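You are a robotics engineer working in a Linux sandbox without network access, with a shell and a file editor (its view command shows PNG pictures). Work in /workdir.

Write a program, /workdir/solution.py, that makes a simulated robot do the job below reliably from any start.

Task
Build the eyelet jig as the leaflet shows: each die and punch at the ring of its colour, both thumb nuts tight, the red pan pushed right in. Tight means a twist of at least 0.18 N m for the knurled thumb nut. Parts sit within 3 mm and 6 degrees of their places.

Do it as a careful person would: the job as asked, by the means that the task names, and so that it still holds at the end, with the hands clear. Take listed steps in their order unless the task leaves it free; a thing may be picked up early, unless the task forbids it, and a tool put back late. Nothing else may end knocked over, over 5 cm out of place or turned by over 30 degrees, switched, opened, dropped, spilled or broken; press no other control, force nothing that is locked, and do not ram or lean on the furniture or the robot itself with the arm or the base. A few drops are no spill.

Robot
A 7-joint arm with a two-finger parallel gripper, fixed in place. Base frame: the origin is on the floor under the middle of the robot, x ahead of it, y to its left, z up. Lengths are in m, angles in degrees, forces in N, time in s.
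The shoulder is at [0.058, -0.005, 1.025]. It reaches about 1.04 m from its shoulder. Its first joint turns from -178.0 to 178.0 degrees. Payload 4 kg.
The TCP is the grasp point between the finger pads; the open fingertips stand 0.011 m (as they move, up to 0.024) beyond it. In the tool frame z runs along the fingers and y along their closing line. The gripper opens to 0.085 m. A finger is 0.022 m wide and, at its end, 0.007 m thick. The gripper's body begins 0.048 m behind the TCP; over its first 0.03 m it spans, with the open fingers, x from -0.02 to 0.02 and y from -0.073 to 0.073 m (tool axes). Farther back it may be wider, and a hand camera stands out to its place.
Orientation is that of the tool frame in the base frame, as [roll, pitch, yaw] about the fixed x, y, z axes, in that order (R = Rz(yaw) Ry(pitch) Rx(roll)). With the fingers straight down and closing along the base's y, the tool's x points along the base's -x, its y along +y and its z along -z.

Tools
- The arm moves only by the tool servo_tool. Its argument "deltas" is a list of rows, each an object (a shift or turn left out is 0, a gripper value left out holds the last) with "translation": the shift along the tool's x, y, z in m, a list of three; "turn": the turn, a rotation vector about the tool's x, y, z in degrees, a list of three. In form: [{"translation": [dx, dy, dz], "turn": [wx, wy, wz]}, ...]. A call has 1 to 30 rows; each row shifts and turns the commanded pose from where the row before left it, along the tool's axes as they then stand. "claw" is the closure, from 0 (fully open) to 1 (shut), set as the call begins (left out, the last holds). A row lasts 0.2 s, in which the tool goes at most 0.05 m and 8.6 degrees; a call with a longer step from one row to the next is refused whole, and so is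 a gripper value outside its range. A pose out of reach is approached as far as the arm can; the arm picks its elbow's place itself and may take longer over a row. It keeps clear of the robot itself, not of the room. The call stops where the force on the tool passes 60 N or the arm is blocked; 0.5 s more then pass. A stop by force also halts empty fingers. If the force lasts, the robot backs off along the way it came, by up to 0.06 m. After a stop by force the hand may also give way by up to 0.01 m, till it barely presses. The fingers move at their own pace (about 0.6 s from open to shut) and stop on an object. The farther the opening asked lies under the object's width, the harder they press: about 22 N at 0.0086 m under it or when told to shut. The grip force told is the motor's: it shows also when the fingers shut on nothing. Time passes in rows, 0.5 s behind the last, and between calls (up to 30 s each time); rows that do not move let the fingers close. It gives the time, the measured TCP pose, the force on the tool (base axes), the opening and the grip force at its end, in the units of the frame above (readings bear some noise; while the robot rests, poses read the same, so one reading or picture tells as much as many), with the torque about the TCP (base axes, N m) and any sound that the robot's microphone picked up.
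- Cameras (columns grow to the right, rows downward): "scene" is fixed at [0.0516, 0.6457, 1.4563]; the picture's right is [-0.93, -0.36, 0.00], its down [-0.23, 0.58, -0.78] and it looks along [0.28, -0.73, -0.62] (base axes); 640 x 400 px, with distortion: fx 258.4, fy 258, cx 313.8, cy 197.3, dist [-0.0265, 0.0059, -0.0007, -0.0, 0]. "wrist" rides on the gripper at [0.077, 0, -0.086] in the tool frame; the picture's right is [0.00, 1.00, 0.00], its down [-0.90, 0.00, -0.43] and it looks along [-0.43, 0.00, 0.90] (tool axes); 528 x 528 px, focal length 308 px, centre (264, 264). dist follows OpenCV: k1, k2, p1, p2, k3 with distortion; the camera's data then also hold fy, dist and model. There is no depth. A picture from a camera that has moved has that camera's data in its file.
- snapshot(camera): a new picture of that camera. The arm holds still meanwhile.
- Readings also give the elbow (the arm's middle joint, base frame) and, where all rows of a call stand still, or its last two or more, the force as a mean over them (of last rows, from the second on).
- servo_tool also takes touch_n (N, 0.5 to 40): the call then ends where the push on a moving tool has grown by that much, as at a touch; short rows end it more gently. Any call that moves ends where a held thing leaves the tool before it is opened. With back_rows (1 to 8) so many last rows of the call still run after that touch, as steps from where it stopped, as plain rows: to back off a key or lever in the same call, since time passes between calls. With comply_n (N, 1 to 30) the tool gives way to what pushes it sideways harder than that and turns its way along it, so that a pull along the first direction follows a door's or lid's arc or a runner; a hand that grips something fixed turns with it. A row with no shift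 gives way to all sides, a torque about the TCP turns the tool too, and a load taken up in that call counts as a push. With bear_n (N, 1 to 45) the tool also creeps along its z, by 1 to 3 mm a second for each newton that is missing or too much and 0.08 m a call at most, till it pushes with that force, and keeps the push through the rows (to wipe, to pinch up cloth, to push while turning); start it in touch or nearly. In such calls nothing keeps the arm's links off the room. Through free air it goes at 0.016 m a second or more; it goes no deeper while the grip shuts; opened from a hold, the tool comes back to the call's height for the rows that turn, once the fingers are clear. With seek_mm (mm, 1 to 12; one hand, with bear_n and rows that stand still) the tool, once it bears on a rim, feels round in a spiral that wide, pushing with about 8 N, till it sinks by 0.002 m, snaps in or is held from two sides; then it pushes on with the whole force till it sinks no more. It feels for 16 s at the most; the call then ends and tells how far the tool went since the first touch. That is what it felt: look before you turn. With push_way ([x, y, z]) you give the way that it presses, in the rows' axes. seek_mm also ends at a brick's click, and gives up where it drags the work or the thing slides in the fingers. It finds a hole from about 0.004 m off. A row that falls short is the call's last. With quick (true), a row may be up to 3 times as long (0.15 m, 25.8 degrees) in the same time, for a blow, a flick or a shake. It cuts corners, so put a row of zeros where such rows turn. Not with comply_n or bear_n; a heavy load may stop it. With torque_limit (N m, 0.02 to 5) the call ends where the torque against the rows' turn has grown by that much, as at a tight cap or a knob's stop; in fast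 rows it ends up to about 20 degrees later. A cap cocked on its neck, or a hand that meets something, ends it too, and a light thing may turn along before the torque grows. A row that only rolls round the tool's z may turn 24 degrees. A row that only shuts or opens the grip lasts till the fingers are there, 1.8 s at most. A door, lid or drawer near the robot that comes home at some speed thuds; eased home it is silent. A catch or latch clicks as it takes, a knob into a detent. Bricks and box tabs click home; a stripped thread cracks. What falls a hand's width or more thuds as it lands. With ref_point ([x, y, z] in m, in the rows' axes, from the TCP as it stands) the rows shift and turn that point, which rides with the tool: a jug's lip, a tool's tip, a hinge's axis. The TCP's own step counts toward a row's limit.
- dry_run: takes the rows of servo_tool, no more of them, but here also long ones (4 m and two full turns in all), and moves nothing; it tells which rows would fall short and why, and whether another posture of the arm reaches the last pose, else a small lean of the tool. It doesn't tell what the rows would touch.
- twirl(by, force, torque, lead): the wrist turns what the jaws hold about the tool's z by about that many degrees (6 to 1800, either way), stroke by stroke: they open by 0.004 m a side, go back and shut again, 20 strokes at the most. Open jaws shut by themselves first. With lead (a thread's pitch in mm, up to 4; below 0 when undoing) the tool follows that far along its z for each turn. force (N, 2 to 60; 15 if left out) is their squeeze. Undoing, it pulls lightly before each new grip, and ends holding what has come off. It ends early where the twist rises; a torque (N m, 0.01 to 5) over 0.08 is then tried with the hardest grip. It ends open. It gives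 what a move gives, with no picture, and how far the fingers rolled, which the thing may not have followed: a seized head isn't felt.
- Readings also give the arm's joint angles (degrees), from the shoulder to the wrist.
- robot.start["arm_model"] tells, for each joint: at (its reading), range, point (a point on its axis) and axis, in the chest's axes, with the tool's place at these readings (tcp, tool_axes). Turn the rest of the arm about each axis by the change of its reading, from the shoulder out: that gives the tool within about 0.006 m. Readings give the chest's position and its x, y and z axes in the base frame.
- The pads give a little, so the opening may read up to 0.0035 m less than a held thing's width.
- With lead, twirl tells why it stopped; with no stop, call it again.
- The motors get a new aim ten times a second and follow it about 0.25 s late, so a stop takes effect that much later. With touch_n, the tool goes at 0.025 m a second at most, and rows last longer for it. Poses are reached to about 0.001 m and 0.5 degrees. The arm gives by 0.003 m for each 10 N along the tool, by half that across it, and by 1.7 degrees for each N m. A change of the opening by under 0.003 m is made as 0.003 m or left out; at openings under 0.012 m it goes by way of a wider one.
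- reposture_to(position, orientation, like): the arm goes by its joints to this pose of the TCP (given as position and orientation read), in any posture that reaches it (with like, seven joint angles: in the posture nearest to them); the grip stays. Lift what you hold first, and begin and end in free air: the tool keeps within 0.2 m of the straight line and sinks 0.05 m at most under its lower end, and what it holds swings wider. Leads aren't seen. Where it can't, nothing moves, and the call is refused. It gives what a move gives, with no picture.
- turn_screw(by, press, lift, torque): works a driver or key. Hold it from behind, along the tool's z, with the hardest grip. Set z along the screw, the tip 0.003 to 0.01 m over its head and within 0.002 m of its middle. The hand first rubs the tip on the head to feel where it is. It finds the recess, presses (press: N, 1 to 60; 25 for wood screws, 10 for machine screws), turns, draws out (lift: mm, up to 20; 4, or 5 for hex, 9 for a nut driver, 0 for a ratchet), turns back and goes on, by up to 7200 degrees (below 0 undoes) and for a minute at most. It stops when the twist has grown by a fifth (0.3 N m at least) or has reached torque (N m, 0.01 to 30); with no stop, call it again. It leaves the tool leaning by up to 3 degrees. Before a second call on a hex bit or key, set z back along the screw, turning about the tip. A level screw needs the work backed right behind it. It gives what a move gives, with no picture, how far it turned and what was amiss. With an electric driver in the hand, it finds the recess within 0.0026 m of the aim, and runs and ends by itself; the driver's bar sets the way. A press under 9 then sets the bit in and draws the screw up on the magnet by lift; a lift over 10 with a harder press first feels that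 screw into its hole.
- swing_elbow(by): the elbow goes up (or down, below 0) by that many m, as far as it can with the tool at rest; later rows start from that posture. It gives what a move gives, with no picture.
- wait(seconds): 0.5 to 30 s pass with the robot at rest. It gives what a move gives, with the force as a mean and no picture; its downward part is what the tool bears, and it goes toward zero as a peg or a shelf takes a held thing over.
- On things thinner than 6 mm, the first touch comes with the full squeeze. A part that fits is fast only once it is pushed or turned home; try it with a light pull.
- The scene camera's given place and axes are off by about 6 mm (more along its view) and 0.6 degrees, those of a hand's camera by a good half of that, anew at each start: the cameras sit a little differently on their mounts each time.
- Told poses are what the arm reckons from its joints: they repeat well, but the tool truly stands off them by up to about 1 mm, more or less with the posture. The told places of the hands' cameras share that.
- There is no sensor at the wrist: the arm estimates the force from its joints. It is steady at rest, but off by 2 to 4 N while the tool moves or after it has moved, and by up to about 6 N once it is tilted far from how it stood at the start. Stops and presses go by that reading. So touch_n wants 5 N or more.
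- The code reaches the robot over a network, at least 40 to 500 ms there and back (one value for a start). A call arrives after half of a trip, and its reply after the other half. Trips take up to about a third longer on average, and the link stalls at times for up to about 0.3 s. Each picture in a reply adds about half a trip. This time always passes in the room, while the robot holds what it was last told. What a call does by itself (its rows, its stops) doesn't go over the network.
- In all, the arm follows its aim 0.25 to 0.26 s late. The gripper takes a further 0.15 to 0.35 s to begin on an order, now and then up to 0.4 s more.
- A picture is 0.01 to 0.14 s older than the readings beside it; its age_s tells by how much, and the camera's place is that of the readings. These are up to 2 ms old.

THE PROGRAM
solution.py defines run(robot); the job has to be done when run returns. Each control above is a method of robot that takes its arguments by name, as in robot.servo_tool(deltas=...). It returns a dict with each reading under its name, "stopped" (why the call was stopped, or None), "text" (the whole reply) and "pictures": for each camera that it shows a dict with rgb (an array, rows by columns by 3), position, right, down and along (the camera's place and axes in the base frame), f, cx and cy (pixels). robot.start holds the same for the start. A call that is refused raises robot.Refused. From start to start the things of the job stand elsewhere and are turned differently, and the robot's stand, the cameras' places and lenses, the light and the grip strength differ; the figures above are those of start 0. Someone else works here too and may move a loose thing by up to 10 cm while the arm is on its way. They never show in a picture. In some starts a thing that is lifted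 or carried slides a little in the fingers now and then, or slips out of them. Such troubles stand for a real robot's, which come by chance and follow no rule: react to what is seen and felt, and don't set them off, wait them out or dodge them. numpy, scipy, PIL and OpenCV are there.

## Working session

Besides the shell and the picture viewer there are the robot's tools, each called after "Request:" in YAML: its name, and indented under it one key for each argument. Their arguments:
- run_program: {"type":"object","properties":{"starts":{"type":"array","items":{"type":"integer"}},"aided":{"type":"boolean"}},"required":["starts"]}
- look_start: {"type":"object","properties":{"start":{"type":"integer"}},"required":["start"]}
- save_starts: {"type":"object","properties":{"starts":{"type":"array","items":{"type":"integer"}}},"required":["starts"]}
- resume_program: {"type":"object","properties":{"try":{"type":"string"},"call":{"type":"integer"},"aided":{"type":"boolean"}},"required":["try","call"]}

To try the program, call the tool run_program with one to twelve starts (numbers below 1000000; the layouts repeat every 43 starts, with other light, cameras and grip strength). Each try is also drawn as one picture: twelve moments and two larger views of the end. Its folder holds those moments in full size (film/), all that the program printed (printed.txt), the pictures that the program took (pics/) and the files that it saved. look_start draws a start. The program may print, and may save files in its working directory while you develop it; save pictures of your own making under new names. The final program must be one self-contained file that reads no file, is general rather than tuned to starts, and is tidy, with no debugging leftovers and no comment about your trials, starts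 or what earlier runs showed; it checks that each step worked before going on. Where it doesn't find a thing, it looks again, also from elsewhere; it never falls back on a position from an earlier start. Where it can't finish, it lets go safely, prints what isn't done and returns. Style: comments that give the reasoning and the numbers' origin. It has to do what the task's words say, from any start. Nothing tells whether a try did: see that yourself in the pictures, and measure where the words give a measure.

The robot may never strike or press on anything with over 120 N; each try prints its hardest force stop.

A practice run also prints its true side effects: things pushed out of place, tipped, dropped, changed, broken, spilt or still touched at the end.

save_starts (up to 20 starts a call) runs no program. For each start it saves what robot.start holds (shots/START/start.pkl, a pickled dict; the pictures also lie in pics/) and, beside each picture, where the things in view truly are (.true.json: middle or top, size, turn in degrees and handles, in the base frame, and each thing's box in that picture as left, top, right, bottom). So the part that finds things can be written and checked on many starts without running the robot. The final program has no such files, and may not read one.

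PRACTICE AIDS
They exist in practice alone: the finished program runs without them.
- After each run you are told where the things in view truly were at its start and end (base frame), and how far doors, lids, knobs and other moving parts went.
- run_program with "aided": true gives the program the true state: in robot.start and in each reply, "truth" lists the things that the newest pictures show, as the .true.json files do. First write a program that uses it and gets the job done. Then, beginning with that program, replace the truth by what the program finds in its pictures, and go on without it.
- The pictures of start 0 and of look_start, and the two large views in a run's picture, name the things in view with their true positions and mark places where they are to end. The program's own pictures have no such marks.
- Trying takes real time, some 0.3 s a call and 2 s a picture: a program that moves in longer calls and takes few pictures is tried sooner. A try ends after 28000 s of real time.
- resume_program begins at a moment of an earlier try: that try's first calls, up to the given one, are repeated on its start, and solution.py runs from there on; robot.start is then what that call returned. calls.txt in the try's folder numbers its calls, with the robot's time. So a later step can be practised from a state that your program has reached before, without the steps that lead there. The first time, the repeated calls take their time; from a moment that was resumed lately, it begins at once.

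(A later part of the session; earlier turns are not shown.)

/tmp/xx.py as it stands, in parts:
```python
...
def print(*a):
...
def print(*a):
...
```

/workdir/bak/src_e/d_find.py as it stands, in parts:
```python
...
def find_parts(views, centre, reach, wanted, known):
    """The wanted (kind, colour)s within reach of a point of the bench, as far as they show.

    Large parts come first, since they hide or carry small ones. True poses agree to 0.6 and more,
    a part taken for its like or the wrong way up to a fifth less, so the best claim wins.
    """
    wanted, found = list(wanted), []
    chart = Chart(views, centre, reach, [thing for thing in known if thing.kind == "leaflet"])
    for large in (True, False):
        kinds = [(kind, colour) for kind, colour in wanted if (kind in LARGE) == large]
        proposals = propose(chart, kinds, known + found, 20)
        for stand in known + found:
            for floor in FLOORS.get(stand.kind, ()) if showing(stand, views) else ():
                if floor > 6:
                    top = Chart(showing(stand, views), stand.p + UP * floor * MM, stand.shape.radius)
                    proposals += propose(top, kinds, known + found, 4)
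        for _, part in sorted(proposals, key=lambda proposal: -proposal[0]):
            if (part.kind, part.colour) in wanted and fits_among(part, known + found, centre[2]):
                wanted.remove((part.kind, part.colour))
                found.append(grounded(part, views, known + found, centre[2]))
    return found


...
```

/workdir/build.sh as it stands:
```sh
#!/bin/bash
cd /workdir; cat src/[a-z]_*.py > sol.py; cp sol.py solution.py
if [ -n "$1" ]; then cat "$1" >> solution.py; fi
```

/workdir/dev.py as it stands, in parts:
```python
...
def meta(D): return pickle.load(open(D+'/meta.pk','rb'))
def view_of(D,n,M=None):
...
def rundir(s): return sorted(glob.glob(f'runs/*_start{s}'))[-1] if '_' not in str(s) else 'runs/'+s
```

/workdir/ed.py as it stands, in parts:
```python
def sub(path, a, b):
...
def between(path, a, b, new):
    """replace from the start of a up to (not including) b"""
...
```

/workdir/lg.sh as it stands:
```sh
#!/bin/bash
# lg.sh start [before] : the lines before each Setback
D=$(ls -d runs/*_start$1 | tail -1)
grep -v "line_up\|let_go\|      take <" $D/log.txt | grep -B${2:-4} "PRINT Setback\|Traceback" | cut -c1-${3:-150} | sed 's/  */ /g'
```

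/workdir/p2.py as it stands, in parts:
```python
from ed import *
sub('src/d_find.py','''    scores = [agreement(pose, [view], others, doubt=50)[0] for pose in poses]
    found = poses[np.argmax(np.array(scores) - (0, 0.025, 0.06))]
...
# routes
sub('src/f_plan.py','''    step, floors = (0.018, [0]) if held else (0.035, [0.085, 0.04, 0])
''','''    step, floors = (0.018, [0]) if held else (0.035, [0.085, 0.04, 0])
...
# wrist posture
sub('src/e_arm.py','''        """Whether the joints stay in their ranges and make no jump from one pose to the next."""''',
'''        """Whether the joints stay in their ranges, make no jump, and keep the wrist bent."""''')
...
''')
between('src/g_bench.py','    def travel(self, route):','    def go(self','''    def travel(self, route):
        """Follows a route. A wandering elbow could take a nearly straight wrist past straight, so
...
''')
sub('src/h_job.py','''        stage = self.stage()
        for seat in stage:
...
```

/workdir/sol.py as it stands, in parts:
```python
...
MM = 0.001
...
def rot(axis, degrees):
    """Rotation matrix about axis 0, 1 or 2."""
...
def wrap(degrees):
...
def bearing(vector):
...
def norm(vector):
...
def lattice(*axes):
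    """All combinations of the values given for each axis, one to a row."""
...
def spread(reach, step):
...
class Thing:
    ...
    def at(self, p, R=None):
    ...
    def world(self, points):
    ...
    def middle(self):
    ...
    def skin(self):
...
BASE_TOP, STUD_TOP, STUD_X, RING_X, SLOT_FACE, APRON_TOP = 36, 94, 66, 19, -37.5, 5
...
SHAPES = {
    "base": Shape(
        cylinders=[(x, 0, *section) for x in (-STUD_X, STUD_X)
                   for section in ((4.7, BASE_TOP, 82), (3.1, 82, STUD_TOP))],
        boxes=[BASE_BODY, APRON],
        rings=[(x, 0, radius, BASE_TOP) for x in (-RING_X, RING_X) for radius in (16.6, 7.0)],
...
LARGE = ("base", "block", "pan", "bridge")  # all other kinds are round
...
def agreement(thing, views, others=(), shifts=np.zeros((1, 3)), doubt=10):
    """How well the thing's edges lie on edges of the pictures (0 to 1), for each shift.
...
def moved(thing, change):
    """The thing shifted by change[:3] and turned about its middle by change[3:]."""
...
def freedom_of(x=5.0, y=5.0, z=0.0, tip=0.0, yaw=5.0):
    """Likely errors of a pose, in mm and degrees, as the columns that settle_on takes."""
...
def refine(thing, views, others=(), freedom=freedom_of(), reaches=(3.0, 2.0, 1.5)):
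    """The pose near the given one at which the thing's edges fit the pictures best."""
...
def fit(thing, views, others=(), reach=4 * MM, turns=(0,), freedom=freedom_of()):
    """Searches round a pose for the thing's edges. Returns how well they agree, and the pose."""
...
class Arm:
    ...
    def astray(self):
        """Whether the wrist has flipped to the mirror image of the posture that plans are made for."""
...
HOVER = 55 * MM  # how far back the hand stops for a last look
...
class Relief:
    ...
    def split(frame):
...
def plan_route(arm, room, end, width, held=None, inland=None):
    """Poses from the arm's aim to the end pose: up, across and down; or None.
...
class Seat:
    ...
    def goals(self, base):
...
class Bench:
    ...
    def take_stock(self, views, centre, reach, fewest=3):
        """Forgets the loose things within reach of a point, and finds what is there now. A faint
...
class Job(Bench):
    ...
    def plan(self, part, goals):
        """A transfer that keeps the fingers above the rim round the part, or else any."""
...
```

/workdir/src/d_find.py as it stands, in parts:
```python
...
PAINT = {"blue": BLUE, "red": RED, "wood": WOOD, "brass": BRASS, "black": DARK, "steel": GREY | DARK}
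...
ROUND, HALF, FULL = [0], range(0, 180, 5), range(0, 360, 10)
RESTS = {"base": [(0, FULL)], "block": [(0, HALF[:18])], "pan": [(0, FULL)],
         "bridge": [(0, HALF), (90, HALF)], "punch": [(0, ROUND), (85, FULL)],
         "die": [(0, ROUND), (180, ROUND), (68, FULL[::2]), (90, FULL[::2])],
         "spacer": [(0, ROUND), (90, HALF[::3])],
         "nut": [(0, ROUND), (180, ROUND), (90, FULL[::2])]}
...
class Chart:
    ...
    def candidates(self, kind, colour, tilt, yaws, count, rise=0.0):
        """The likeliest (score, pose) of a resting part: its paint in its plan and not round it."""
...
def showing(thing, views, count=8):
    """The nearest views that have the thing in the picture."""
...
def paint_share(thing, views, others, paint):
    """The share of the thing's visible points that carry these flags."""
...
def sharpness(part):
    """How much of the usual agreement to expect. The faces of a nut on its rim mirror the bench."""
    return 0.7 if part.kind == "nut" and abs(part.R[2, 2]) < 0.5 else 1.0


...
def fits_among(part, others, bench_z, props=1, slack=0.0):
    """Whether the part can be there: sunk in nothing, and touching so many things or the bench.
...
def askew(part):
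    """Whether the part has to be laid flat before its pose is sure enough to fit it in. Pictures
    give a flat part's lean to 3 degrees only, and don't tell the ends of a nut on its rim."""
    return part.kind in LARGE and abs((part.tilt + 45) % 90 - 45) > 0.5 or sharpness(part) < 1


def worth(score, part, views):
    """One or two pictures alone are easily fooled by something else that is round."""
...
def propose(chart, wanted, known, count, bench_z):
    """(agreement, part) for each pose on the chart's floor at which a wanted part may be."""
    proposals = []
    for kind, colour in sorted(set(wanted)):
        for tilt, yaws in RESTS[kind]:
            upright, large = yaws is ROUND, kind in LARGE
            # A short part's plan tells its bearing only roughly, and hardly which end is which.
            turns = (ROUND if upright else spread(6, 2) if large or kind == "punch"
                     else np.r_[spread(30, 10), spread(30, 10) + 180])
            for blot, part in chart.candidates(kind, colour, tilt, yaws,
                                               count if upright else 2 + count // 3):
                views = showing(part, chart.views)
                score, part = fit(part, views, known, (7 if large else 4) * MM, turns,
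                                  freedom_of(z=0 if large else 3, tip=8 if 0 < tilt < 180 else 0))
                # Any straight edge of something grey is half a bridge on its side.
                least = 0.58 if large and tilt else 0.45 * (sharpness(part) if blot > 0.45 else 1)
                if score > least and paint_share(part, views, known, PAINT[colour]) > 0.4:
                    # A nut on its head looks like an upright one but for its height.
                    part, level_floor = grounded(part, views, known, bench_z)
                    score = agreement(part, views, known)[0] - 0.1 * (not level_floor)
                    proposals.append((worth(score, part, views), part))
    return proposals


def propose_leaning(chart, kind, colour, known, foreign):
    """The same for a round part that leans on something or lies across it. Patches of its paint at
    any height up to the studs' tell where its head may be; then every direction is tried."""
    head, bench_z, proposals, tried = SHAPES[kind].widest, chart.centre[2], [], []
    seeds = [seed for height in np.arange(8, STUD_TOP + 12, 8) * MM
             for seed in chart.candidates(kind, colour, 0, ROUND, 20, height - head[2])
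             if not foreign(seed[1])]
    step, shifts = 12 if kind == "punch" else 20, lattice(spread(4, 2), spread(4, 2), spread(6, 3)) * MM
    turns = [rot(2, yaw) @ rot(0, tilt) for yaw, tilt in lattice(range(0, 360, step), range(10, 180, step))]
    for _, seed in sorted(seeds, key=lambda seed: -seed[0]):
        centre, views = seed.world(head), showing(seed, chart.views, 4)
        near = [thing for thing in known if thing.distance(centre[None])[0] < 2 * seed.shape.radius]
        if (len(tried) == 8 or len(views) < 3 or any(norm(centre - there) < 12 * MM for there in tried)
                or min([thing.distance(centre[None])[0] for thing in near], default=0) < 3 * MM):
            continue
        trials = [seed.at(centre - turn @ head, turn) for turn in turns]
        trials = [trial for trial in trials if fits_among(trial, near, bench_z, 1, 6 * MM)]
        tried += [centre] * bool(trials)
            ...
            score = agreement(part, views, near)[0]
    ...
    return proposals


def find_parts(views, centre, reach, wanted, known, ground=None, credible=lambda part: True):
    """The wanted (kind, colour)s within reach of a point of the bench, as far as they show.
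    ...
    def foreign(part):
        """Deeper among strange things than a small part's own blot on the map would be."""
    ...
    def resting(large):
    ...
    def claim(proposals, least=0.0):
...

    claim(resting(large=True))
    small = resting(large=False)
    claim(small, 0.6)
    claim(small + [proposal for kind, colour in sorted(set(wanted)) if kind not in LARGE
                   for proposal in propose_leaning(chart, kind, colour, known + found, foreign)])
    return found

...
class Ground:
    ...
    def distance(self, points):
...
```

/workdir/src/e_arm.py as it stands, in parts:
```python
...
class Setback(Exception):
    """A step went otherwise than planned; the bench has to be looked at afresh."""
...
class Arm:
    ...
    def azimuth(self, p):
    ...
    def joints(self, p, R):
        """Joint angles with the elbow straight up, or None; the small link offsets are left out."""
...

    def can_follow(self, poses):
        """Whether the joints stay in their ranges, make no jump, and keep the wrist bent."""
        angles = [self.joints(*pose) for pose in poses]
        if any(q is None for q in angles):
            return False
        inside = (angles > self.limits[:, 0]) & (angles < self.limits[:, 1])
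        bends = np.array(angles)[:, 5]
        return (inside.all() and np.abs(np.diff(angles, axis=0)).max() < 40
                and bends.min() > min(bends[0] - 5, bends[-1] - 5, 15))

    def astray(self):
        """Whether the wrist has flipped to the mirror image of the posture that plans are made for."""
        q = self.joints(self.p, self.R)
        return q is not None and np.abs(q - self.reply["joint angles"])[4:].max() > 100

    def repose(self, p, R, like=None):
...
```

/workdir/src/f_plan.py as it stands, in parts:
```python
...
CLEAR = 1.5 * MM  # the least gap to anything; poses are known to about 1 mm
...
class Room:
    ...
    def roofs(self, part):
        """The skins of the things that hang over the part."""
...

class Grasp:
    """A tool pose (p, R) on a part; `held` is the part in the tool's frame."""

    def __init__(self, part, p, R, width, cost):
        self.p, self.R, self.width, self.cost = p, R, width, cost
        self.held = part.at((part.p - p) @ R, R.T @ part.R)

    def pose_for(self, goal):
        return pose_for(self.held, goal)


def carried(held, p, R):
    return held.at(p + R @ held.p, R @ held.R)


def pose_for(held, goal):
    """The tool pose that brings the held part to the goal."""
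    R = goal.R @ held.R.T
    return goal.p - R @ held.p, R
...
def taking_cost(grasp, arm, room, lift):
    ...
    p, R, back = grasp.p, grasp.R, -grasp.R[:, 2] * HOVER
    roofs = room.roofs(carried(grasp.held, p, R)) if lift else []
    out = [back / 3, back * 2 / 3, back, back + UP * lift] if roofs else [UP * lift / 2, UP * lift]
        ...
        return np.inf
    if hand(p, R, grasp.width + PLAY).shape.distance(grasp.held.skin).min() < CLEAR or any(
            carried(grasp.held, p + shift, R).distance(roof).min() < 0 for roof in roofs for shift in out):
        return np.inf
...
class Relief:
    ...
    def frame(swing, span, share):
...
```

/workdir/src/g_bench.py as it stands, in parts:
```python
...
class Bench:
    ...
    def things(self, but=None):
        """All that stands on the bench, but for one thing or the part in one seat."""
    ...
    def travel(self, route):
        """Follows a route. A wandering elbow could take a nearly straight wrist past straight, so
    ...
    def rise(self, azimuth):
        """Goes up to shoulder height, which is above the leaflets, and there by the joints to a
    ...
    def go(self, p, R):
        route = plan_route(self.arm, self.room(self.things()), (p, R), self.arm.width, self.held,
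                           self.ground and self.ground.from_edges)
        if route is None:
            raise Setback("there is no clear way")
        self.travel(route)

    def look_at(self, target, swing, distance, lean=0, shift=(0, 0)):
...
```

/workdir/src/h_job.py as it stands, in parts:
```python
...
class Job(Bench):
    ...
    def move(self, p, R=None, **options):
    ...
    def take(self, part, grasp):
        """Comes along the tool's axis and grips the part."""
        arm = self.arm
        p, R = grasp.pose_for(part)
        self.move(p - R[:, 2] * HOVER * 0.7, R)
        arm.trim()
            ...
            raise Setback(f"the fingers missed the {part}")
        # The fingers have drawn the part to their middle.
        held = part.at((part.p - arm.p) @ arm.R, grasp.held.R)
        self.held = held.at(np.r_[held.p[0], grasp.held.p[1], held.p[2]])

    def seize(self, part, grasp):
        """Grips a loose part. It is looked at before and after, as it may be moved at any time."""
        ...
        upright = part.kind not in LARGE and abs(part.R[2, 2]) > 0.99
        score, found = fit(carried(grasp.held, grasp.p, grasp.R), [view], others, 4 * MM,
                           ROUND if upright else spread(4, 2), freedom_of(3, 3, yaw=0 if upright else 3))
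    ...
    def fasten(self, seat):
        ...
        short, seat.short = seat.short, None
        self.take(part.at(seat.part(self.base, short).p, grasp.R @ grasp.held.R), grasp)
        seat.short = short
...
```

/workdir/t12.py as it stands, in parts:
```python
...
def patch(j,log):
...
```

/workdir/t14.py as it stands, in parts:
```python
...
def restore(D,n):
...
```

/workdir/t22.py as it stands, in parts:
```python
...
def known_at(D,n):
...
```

```bash
cd /workdir; cat > /tmp/e.py <<'EOF'
from ed import *
sub('d_find.py','''    """How much of the usual agreement to expect. The faces of a nut on its rim mirror the bench."""
    return 0.7 if part.kind == "nut" and abs(part.R[2, 2]) < 0.5 else 1.0
''','''    """How much of the usual agreement to expect: a short, bright part on its side mirrors the bench."""
    return 0.7 if str(part) in ("nut", "brass die") and abs(part.R[2, 2]) < 0.5 else 1.0
''')
sub('d_find.py','''    return part.kind in LARGE and abs((part.tilt + 45) % 90 - 45) > 0.5 or sharpness(part) < 1
''','''    if part.kind in LARGE:
        return abs((part.tilt + 45) % 90 - 45) > 0.5
    return part.kind == "nut" and sharpness(part) < 1
''')
sub('d_find.py','''            # A short part's plan tells its bearing only roughly, and hardly which end is which.
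            turns = (ROUND if upright else spread(6, 2) if large or kind == "punch"
                     else np.r_[spread(30, 10), spread(30, 10) + 180])
''','''            # A short part's plan hardly tells its bearing.
            turns = ROUND if upright else spread(6, 2) if large or kind == "punch" else range(0, 360, 12)
''')
between('d_find.py','def propose_leaning','def find_parts','''def leans(kind):
    """The turns to try on an upright part: any for a round one; a flat one's plan shows its bearing."""
    if kind in LARGE:
        return [rot(1, pitch) @ rot(0, roll) for pitch, roll in lattice(spread(42, 6), spread(48, 8))]
    step = 12 if kind == "punch" else 20
    return [rot(2, yaw) @ rot(0, tilt) for yaw, tilt in lattice(range(0, 360, step), range(10, 180, step))]


def propose_leaning(chart, kind, colour, known, foreign):
    """The same for a part that leans on something or lies across it. Patches of its paint at any
    height up to the studs' tell where its widest piece may be; then every lean is tried."""
    head, bench_z, proposals, tried = SHAPES[kind].widest, chart.centre[2], [], []
    seeds = [seed for height in np.arange(8, STUD_TOP + 12, 8) * MM
             for seed in chart.candidates(kind, colour, *RESTS[kind][0], 20, height - head[2])
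             if not foreign(seed[1])]
    shifts = lattice(spread(4, 2), spread(4, 2), spread(6, 3)) * MM
    for _, seed in sorted(seeds, key=lambda seed: -seed[0]):
        centre, views = seed.world(head), showing(seed, chart.views, 4)
        near = [thing for thing in known if thing.distance(centre[None])[0] < 2 * seed.shape.radius]
        if (len(tried) == 8 or len(views) < 3 or any(norm(centre - there) < 12 * MM for there in tried)
                or min([thing.distance(centre[None])[0] for thing in near], default=1) < 3 * MM):
            continue
        trials = [seed.at(centre - seed.R @ turn @ head, seed.R @ turn) for turn in leans(kind)]
        trials = [trial for trial in trials if fits_among(trial, near, bench_z, 1, 6 * MM)]
        tried += [centre] * bool(trials)
        scores = [agreement(trial, views, near, shifts) for trial in trials]
        for trial, score in sorted(zip(trials, scores), key=lambda pair: -pair[1].max())[:5]:
            part = refine(trial.at(trial.p + shifts[score.argmax()]), views, near,
                          freedom_of(z=5, tip=10, yaw=10), (4.0, 3.0, 3.0, 2.0, 1.5))
            score = agreement(part, views, near)[0]
            if (score > (0.6 if kind in LARGE else 0.5)
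                    and paint_share(part, views, near, PAINT[colour]) > 0.4
                    and fits_among(part, near, bench_z, 1 + (part.skin[:, 2].min() < bench_z + 3 * MM))):
                # So much freedom gains a wrong pose some agreement too.
                proposals.append((worth(score - 0.04, part, views), part))
    return proposals


''')
sub('d_find.py','''    claim(resting(large=True))
    small = resting(large=False)
    claim(small, 0.6)
    claim(small + [proposal for kind, colour in sorted(set(wanted)) if kind not in LARGE
                   for proposal in propose_leaning(chart, kind, colour, known + found, foreign)])
''','''    for large in (True, False):
        proposals = resting(large)
        claim(proposals, 0.6)
        for kind, colour in sorted(set(wanted)):
            if (kind in LARGE) == large and kind != "block":
                proposals += propose_leaning(chart, kind, colour, known + found, foreign)
        claim(proposals)
''')
between('e_arm.py','    def can_follow','    def astray','''    def can_follow(self, poses):
        """Whether the joints stay in their ranges, make no jump, and keep the wrist bent."""
        angles = [self.joints(*pose) for pose in poses]
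        if any(q is None for q in angles):
            return False
        # With the elbow aside, the hand may start at a roll that the plans take to be past the end.
        angles = np.unwrap([self.reply["joint angles"]] + angles, period=360, axis=0)[1:]
        low, high = np.minimum(self.limits[:, 0], angles[0] - 3), np.maximum(self.limits[:, 1], angles[0] + 3)
        bends = angles[:, 5]
        return (((angles > low) & (angles < high)).all() and np.abs(np.diff(angles, axis=0)).max() < 40
                and bends.min() > min(bends[0] - 5, bends[-1] - 5, 15))

''')
sub('e_arm.py','''        """Whether the wrist has flipped to the mirror image of the posture that plans are made for."""
        q = self.joints(self.p, self.R)
        return q is not None and np.abs(q - self.reply["joint angles"])[4:].max() > 100
''','''        """Whether the arm has left the postures that plans are made for: stretched right out, or
        with its wrist flipped to the mirror image."""
        q = self.joints(self.p, self.R)
        return q is None or np.abs(wrap(q - self.reply["joint angles"]))[4:].max() > 100
''')
sub('g_bench.py','''        route = plan_route(self.arm, self.room(self.things()), (p, R), self.arm.width, self.held,
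                           self.ground and self.ground.from_edges)
        if route is None:
            raise Setback("there is no clear way")
        self.travel(route)
''','''        """Travels to a pose. If there is no route, the empty hand starts afresh from above."""
        arm, room = self.arm, self.room(self.things())
        route = plan_route(arm, room, (p, R), arm.width, self.held, self.ground and self.ground.from_edges)
        if route is None and not self.held:
            self.rise(arm.azimuth(p))
            route = plan_route(arm, room, (p, R), arm.width)
        if route is None:
            raise Setback("there is no clear way")
        self.travel(route)
''')
sub('h_job.py','''        # The fingers have drawn the part to their middle.
        held = part.at((part.p - arm.p) @ arm.R, grasp.held.R)
        self.held = held.at(np.r_[held.p[0], grasp.held.p[1], held.p[2]])
''','''        # The fingers have drawn the part to their middle and laid it flat against their pads.
        x, _, z = (part.p - arm.p) @ arm.R
        across = max([*grasp.held.R.T, *-grasp.held.R.T], key=lambda axis: axis[1])
        self.held = moved(grasp.held.at((x, grasp.held.p[1], z)), np.r_[0, 0, 0, np.cross(across, (0, 1, 0))])
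''')
EOF
python /tmp/e.py; ./build.sh; export OMP_NUM_THREADS=1; (python t26.py 170/31/34/die/brass | grep -v "^proposals \[\]" > /tmp/a.txt &) ; time python t26.py 174/54/57/bridge/steel | grep -v "^proposals \[\]"; sleep 5; cat /tmp/a.txt; cat t23.py
```

```text
174/54/57/bridge/steel [([0.639, 0.07, 0.835], 19, -84.0)]
fit [638.64 101.35 753.4 ] 90 -> [640.83  94.09 753.4 ] 82 0.05 paint 0.00
fit [640.73  76.72 783.4 ] 0 -> [643.82  77.16 783.4 ] 0 0.29 paint 0.66
fit [634.73  94.72 789.4 ] 90 -> [635.82  87.79 789.4 ] 82 0.27 paint 0.77
fit [637.58  91.95 772.4 ] 90 -> [638.6   84.57 772.4 ] 82 0.30 paint 0.74
fit [637.58  75.95 772.4 ] 90 -> [640.51  68.16 772.4 ] 82 0.39 paint 0.74
proposals [(np.float64(0.9), array([638.87,  70.07, 834.28]), 18, np.True_, np.float64(-0.6)), (np.float64(0.9), array([638.87,  70.07, 834.28]), 18, np.True_, np.float64(-0.6)), (np.float64(0.9), array([638.87,  70.07, 834.28]), 18, np.True_, np.float64(-0.6)), (np.float64(0.9), array([638.87,  70.07, 834.27]), 18, np.True_, np.float64(-0.6)), (np.float64(0.9), array([638.87,  70.07, 834.27]), 18, np.True_, np.float64(-0.6)), (np.float64(0.57), array([640.07,  58.82, 834.95]), 18, np.True_, np.float64(-0.0)), (np.float64(0.57), array([640.07,  58.82, 834.95]), 18, np.True_, np.float64(-0.0)), (np.float64(0.57), array([640.07,  58.82, 834.95]), 18, np.True_, np.float64(-0.0))]
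[<sol.Thing object at 0x7f5119c68600>]
170/31/34/die/brass [([0.669, 0.088, 0.752], 99, 176.0)]
fit [668.44  90.05 751.85] 0 -> [669.66  88.6  750.28] 0 0.36 paint 0.71
fit [670.44  90.05 751.85] 180 -> [669.87  93.28 751.92] 180 0.26 paint 0.71
fit [668.44  88.05 751.31] 68 -> [671.63  89.39 755.19] 77 0.35 paint 0.61
fit [670.44 100.05 751.31] 68 -> [666.64  95.78 748.12] 60 0.27 paint 0.46
fit [680.44  88.05 751.31] 68 -> [679.22  85.96 752.45] 75 0.39 paint 0.37
fit [670.44  90.05 752.3 ] 90 -> [669.01  87.84 752.6 ] 95 0.42 paint 0.72
proposals [(np.float64(0.25), array([671.63,  89.39, 755.19]), 77, np.True_, np.float64(0.0)), (np.float64(0.42), array([669.02,  87.67, 753.2 ]), 95, np.True_, np.float64(0.8))]
fit [667.91  83.98 787.85] 180 -> [670.15  79.64 788.59] 180 0.11 paint 0.34
fit [672.71  89.98 770.85] 0 -> [674.92  93.3  770.8 ] 0 0.10 paint 0.46
fit [666.71  87.98 770.85] 180 -> [669.88  88.28 767.96] 180 0.26 paint 0.61
fit [668.71  85.98 770.31] 68 -> [671.33  84.81 767.01] 74 0.23 paint 0.49
fit [668.71  89.98 771.3 ] 90 -> [670.56  87.47 770.56] 86 0.31 paint 0.50
[<sol.Thing object at 0x7effe80bfb60>]
from t14 import *
for a in sys.argv[1:]:
    s,i,dare,n=a.split('/'); D=rundir(s); j=restore(D,states(D)[int(i)]); j.daring=float(dare)*MM; log=[]; patch(j,log); t=time.time()
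    try:
        for k in range(int(n)): j.step()
    except Setback as e: log.append(f'  SETBACK {e}')
    print(a,f'{time.time()-t:.0f}s'); print('\n'.join(log),flush=True)
real	0m21.235s
user	0m21.016s
sys	0m0.080s
```

```bash
cd /workdir; export OMP_NUM_THREADS=1; cat t14.py | head -50; cat > t28.py <<'EOF'
from t22 import *
s,n0,n1,kind,col=sys.argv[1].split('/'); D=rundir(s); M=meta(D); V=[view_of(D,n,M) for n in range(int(n0),int(n1)+1)]; j=known_at(D,int(n0))
j.loose=[t for t in j.loose if (t.kind,t.colour)!=(kind,col)]
c=np.mean([v.tool_p+v.tool_R[:,2]*.2 for v in V],0); c[2]=j.base.p[2]
j.take_stock(V,c,.08); print([(str(t),t.middle*1000,t.tilt) for t in j.loose],[s.short for s in j.seats]); log=[]; patch(j,log)
try:
    for k in range(2): j.step()
except Setback as e: log.append(f'  SETBACK {e}')
print('\n'.join(log))
EOF
python t28.py 174/54/57/bridge/steel; python - <<'EOF'
from t14 import *
D=rundir('165'); j=restore(D,772); a=j.arm; print(a.joints(a.aim_p,a.aim_R),a.reply['joint angles'],a.astray())
part=[t for t in j.loose if str(t)=='brass punch'][0]; g,goal=j.plan(part,j.seats[8].goals(j.base))
r=plan_route(a,j.room(j.things()),(g.p-g.R[:,2]*HOVER,g.R),a.width); print(r and len(r), a.joints(*r[-1]))
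EOF
```

```text
# t14.py run state : offline dry run from a logged state; prints plans and route statistics
from t12 import *
def restore(D,n):
    d=pickle.load(open(f'{D}/state{n}.pk','rb')); a=Arm.__new__(Arm); a.__dict__.update(d['arm']); a.mishaps=[]; j=Job(a)
    j.base=Thing(*d['base']); j.loose=[Thing(*t) for t in d['loose']]; j.back=d['back']; j.walls=[slab(*w) for w in d['walls']]
    for s,x in zip(j.seats,d['seats']): s.__dict__.update(x)
    g=pickle.load(open(f'{D}/ground.pk','rb')); j.ground=Ground.__new__(Ground); c=Chart.__new__(Chart); c.__dict__.update(g['chart']); j.ground.__dict__.update(g,chart=c); j.ground.skin=c.cells[j.ground.room<0]+UP*.03
    return j
def states(D): return sorted(int(f.split('state')[1][:-3]) for f in glob.glob(D+'/state*.pk'))
def dry(j):
    log=[]; patch(j,log); a=j.arm; tr=j.travel; R=[]
    def travel(route):
        if route:
            room=j.room(j.things()); b=lambda P:[hand(*P,a.width)]+([carried(j.held,*P)] if j.held else [])
            g=[min(room.gaps(x).min() for x in b(P)) for P in route]; P=[(a.aim_p,a.aim_R)]+route
            st=max(norm(x[0]-y[0]) for x,y in zip(P,P[1:])); tn=max(np.degrees(norm(turn_of(x[1].T@y[1]))) for x,y in zip(P,P[1:]))
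            assert st<.05 and tn<8.6,(st,tn)
            s=f"n{len(route)} g{min(g)*1000:.0f}"
            if j.held: h=np.array([carried(j.held,*P).skin[:,2].min()-j.base.p[2] for P in route])*1000; s+=f" hi{(h>40).sum()} max{h.max():.0f}"
            R.append(s)
        tr(route)
    j.travel=travel
    try:
        for k in range(25):
            if not j.stage(): break
            t=time.time(); R.clear(); j.step(); log[-1]+=f" {R} {time.time()-t:.0f}s".replace("'",'')
    except Setback as e: log.append(f'  SETBACK {e}')
    return log
if __name__=='__main__':
    D=rundir(sys.argv[1]); j=restore(D,states(D)[int(sys.argv[2])]); print('\n'.join(dry(j)))
[('block', array([640.71, 228.61, 751.4 ]), 0.0), ('black punch', array([669.07, 206.97, 776.15]), 0.0), ('nut', array([ 582.3 , -127.52,  746.4 ]), 0.0), ('nut', array([ 642.39, -112.27,  746.4 ]), 0.0), ('brass punch', array([661.72, 256.35, 776.15]), 0.0), ('bridge', array([638.87,  70.07, 834.28]), 17.72373017939436)] [0.0, 0.0, 0.0, 0.0, 0.0, None, None, None, None, None]
  black punch    0 h-109 t0 r0.64 s0.0 c0.0 gap25 -> h-114 t0 r0.52 s0.0 gap175 ASIDE tilt0 c0.9
  SETBACK the bridge can't be gripped
[  53.85   38.4     0.     81.23    0.12   60.36 -179.01] [73.6, 41.8, 36.4, 81.8, -25.8, 64.8, -158.3] False
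39 [77.96 68.3   0.   23.23 -0.   88.47 12.04]
```

```bash
cd /workdir; cat > /tmp/e.py <<'EOF'
from ed import *
between('f_plan.py','class Grasp:','def carried','''class Grasp:
    """A tool pose (p, R) on a part; `lying` is the part in the tool's frame."""

    def __init__(self, part, p, R, width, cost):
        self.part, self.p, self.R, self.width, self.cost = part, p, R, width, cost
        self.lying = part.at((part.p - p) @ R, R.T @ part.R)

    @functools.cached_property
    def held(self):
        """The part in the tool's frame once the fingers have laid it flat against their pads."""
        across = max([*self.lying.R.T, *-self.lying.R.T], key=lambda axis: axis[1])
        return moved(self.lying, np.r_[0, 0, 0, np.cross(across, (0, 1, 0))])

    def pose_for(self, goal):
        return pose_for(self.held, goal)


''')
sub('f_plan.py','roofs = room.roofs(carried(grasp.held, p, R)) if lift else []','roofs = room.roofs(grasp.part) if lift else []')
sub('f_plan.py','''.shape.distance(grasp.held.skin).min() < CLEAR or any(
            carried(grasp.held, p + shift, R)''','''.shape.distance(grasp.lying.skin).min() < CLEAR or any(
            carried(grasp.lying, p + shift, R)''')
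sub('h_job.py','''        p, R = grasp.pose_for(part)
        self.move(p - R[:, 2] * HOVER * 0.7, R)''','''        p, R = pose_for(grasp.lying, part)
        self.move(p - R[:, 2] * HOVER * 0.7, R)''')
between('h_job.py','        # The fingers have drawn the part to their middle and','    def seize','''        # The fingers have drawn the part to their middle.
        self.held = grasp.held.at(grasp.held.p + ((p - arm.p) @ arm.R) * (1, 0, 1))

''')
sub('h_job.py','fit(carried(grasp.held, grasp.p, grasp.R), [view]','fit(grasp.part, [view]')
sub('h_job.py','self.take(part.at(seat.part(self.base, short).p, grasp.R @ grasp.held.R), grasp)','self.take(grasp.part.at(seat.part(self.base, short).p), grasp)')
EOF
python /tmp/e.py; ./build.sh; export OMP_NUM_THREADS=1; python t28.py 174/54/57/bridge/steel; grep -n "grasp.held\|\.lying" src/*.py
```

```text
[('block', array([640.71, 228.61, 751.4 ]), 0.0), ('black punch', array([669.07, 206.97, 776.15]), 0.0), ('nut', array([ 582.3 , -127.52,  746.4 ]), 0.0), ('nut', array([ 642.39, -112.27,  746.4 ]), 0.0), ('brass punch', array([661.72, 256.35, 776.15]), 0.0), ('bridge', array([638.87,  70.07, 834.28]), 17.72373017939436)] [0.0, 0.0, 0.0, 0.0, 0.0, None, None, None, None, None]
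  bridge        18 h90 t0 r0.58 s0.0 c0.0 gap53 -> h78 t4 r0.46 s0.0 gap30 ASIDE tilt0 c1.4
  bridge         0 h77 t0 r0.46 s0.0 c0.0 gap29 -> h91 t0 r0.58 s0.0 gap34
src/f_plan.py:67:        self.lying = part.at((part.p - p) @ R, R.T @ part.R)
src/f_plan.py:72:        across = max([*self.lying.R.T, *-self.lying.R.T], key=lambda axis: axis[1])
src/f_plan.py:73:        return moved(self.lying, np.r_[0, 0, 0, np.cross(across, (0, 1, 0))])
src/f_plan.py:158:    if hand(p, R, grasp.width + PLAY).shape.distance(grasp.lying.skin).min() < CLEAR or any(
src/f_plan.py:159:            carried(grasp.lying, p + shift, R).distance(roof).min() < 0 for roof in roofs for shift in out):
src/f_plan.py:175:        held = tuple(np.round(np.r_[grasp.held.p / MM, grasp.held.R.ravel() * 20]))
src/h_job.py:46:        p, R = pose_for(grasp.lying, part)
src/h_job.py:57:        self.held = grasp.held.at(grasp.held.p + ((p - arm.p) @ arm.R) * (1, 0, 1))
```

```bash
cd /workdir; python - <<'EOF'
from ed import *
sub('h_job.py','grasp.held.at(grasp.held.p + ((p - arm.p) @ arm.R) * (1, 0, 1))','grasp.held.at(grasp.held.p + shift * (1, 0, 1))')
sub('h_job.py','''        # The fingers have drawn the part to their middle.
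''','''        # The fingers have drawn the part to their middle.
        shift = (part.p - arm.p) @ arm.R - grasp.lying.p
''')
EOF
./build.sh x_debug.py; python -c "import solution"; ./lg.sh 166 6 | head -12;  ./lg.sh 170 6 | head -8; ./lg.sh 175 8 | head -10; ./lg.sh 171 5 | head -40
```

```text
 181.0 measure [black die 19] 0 a0.71 p0.96
 181.0 STEP 90
 181.0 fit_in <brass die [480.2 179.6 739.5] y1 t0> G(h-90 t0 held[ 0. 0. 36.7]) Goal<brass die [571.8 68. 764.5] y-15 t0> [brass die -19]
 181.0 pick <brass die [480.2 179.6 739.5] y1 t0> G(h-90 t0 held[ 0. 0. 36.7])
 188.6 look 24
 188.6 fit brass die 0.82 d[-0.1 0.4 -0. ] turn[0. 0. 0.]
 200.7 PRINT Setback: the fingers missed the brass die
 140.4 fit spacer 0.75 d[ 0.8 -0.1 -0. ] turn[0. 0. 0.]
 140.4 STEP 65
 140.4 fit_in <pan [593.3 139.4 741.5] y-114 t0> G(h-24 t0 held[49. 0. 26.]) Goal<pan [716.9 50.4 747.7] y-90 t0> [red pan 0]
 140.4 pick <pan [593.3 139.4 741.5] y-114 t0> G(h-24 t0 held[49. 0. 26.])
 147.9 look 20
 147.9 fit pan 0.84 d[-1.5 0.5 -0. ] turn[-0. 0. 0.]
 159.3 PRINT Setback: the fingers missed the pan
--
 361.6 fit base 0.61 d[ 0.2 0.3 -0.2] turn[-0.1 0. -0.1]
 368.4 drive [black die 19]
 371.5 ! [671.3 91.1 800.1] F [-1.3, -0.3, -0.3] ['stopped in row 10: the force on the tool changed by as much as was asked; the commanded po'
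 371.5 -> True rel[ 0.1 -0.1 -0. ]
 371.5 inspect [black die 19] 0.0
 375.6 look 44
 375.6 fit base 0.65 d[ 0.2 0.2 -0.2] turn[ 0. -0. 0.]
 375.6 measure [black die 19] None a0.11 p0.00
 375.6 PRINT Setback: the die is not in its seat
 266.1 look 33
 266.1 fit black die 0.41 d[0.9 1.1 0. ] turn[0. 0. 0.]
 267.6 put_down Goal<black die [521.6 397.2 761.2] y75 t180>
 271.5 look 34
 271.5 fit_held black die 0.63 d[ 1. -0.8 -1.7] turn[-0. -5.6 0. ]
 271.5 PRINT Setback: the black die has turned in the fingers
--
 485.4 fit base 0.83 d[-0.2 -0.1 0. ] turn[-0. 0. -0.]
 485.4 measure [brass die -19] 0 a0.81 p0.96
 485.4 STEP 221
 485.4 put_aside <black die [591.9 395.2 739.6] y0 t0>
 485.4 clear_round <black die [591.9 395.2 739.6] y0 t0> .
 485.4 PRINT Setback: the black die can't be gripped
--
 577.3 -> w21.9 f20.7 held[ 9.4 -0. 6.1]
 577.3 look 60
 577.3 fit black die 0.51 d[-0.2 0.7 0. ] turn[0. 0. 0.]
 578.8 put_down Goal<black die [514.6 416.2 757.8] y45 t105>
 579.4 ! [593.6 394.8 785.6] F [-0.9, 0.5, 0.2] ['stopped in row 1: the held thing left the tool; the commanded pose is now the measured one'
 579.4 PRINT Setback: stopped in row 1: the held thing left the tool
--
 636.5 fit black die 0.76 d[-0.7 0.1 0.1] turn[0. 0. 0.]
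 638.1 put_down Goal<black die [521.6 409.2 740.5] y-165 t0>
 647.0 look 67
 647.0 fit_held black die 0.81 d[-0.7 -0.3 0.1] turn[0. 0. 0.]
 649.1 ! [525.4 393.4 799.3] F [0.4, 0.1, 3.5] ['stopped in row 4: the held thing left the tool; the commanded pose is now the measured one']
 649.1 PRINT Setback: stopped in row 4: the held thing left the tool
```

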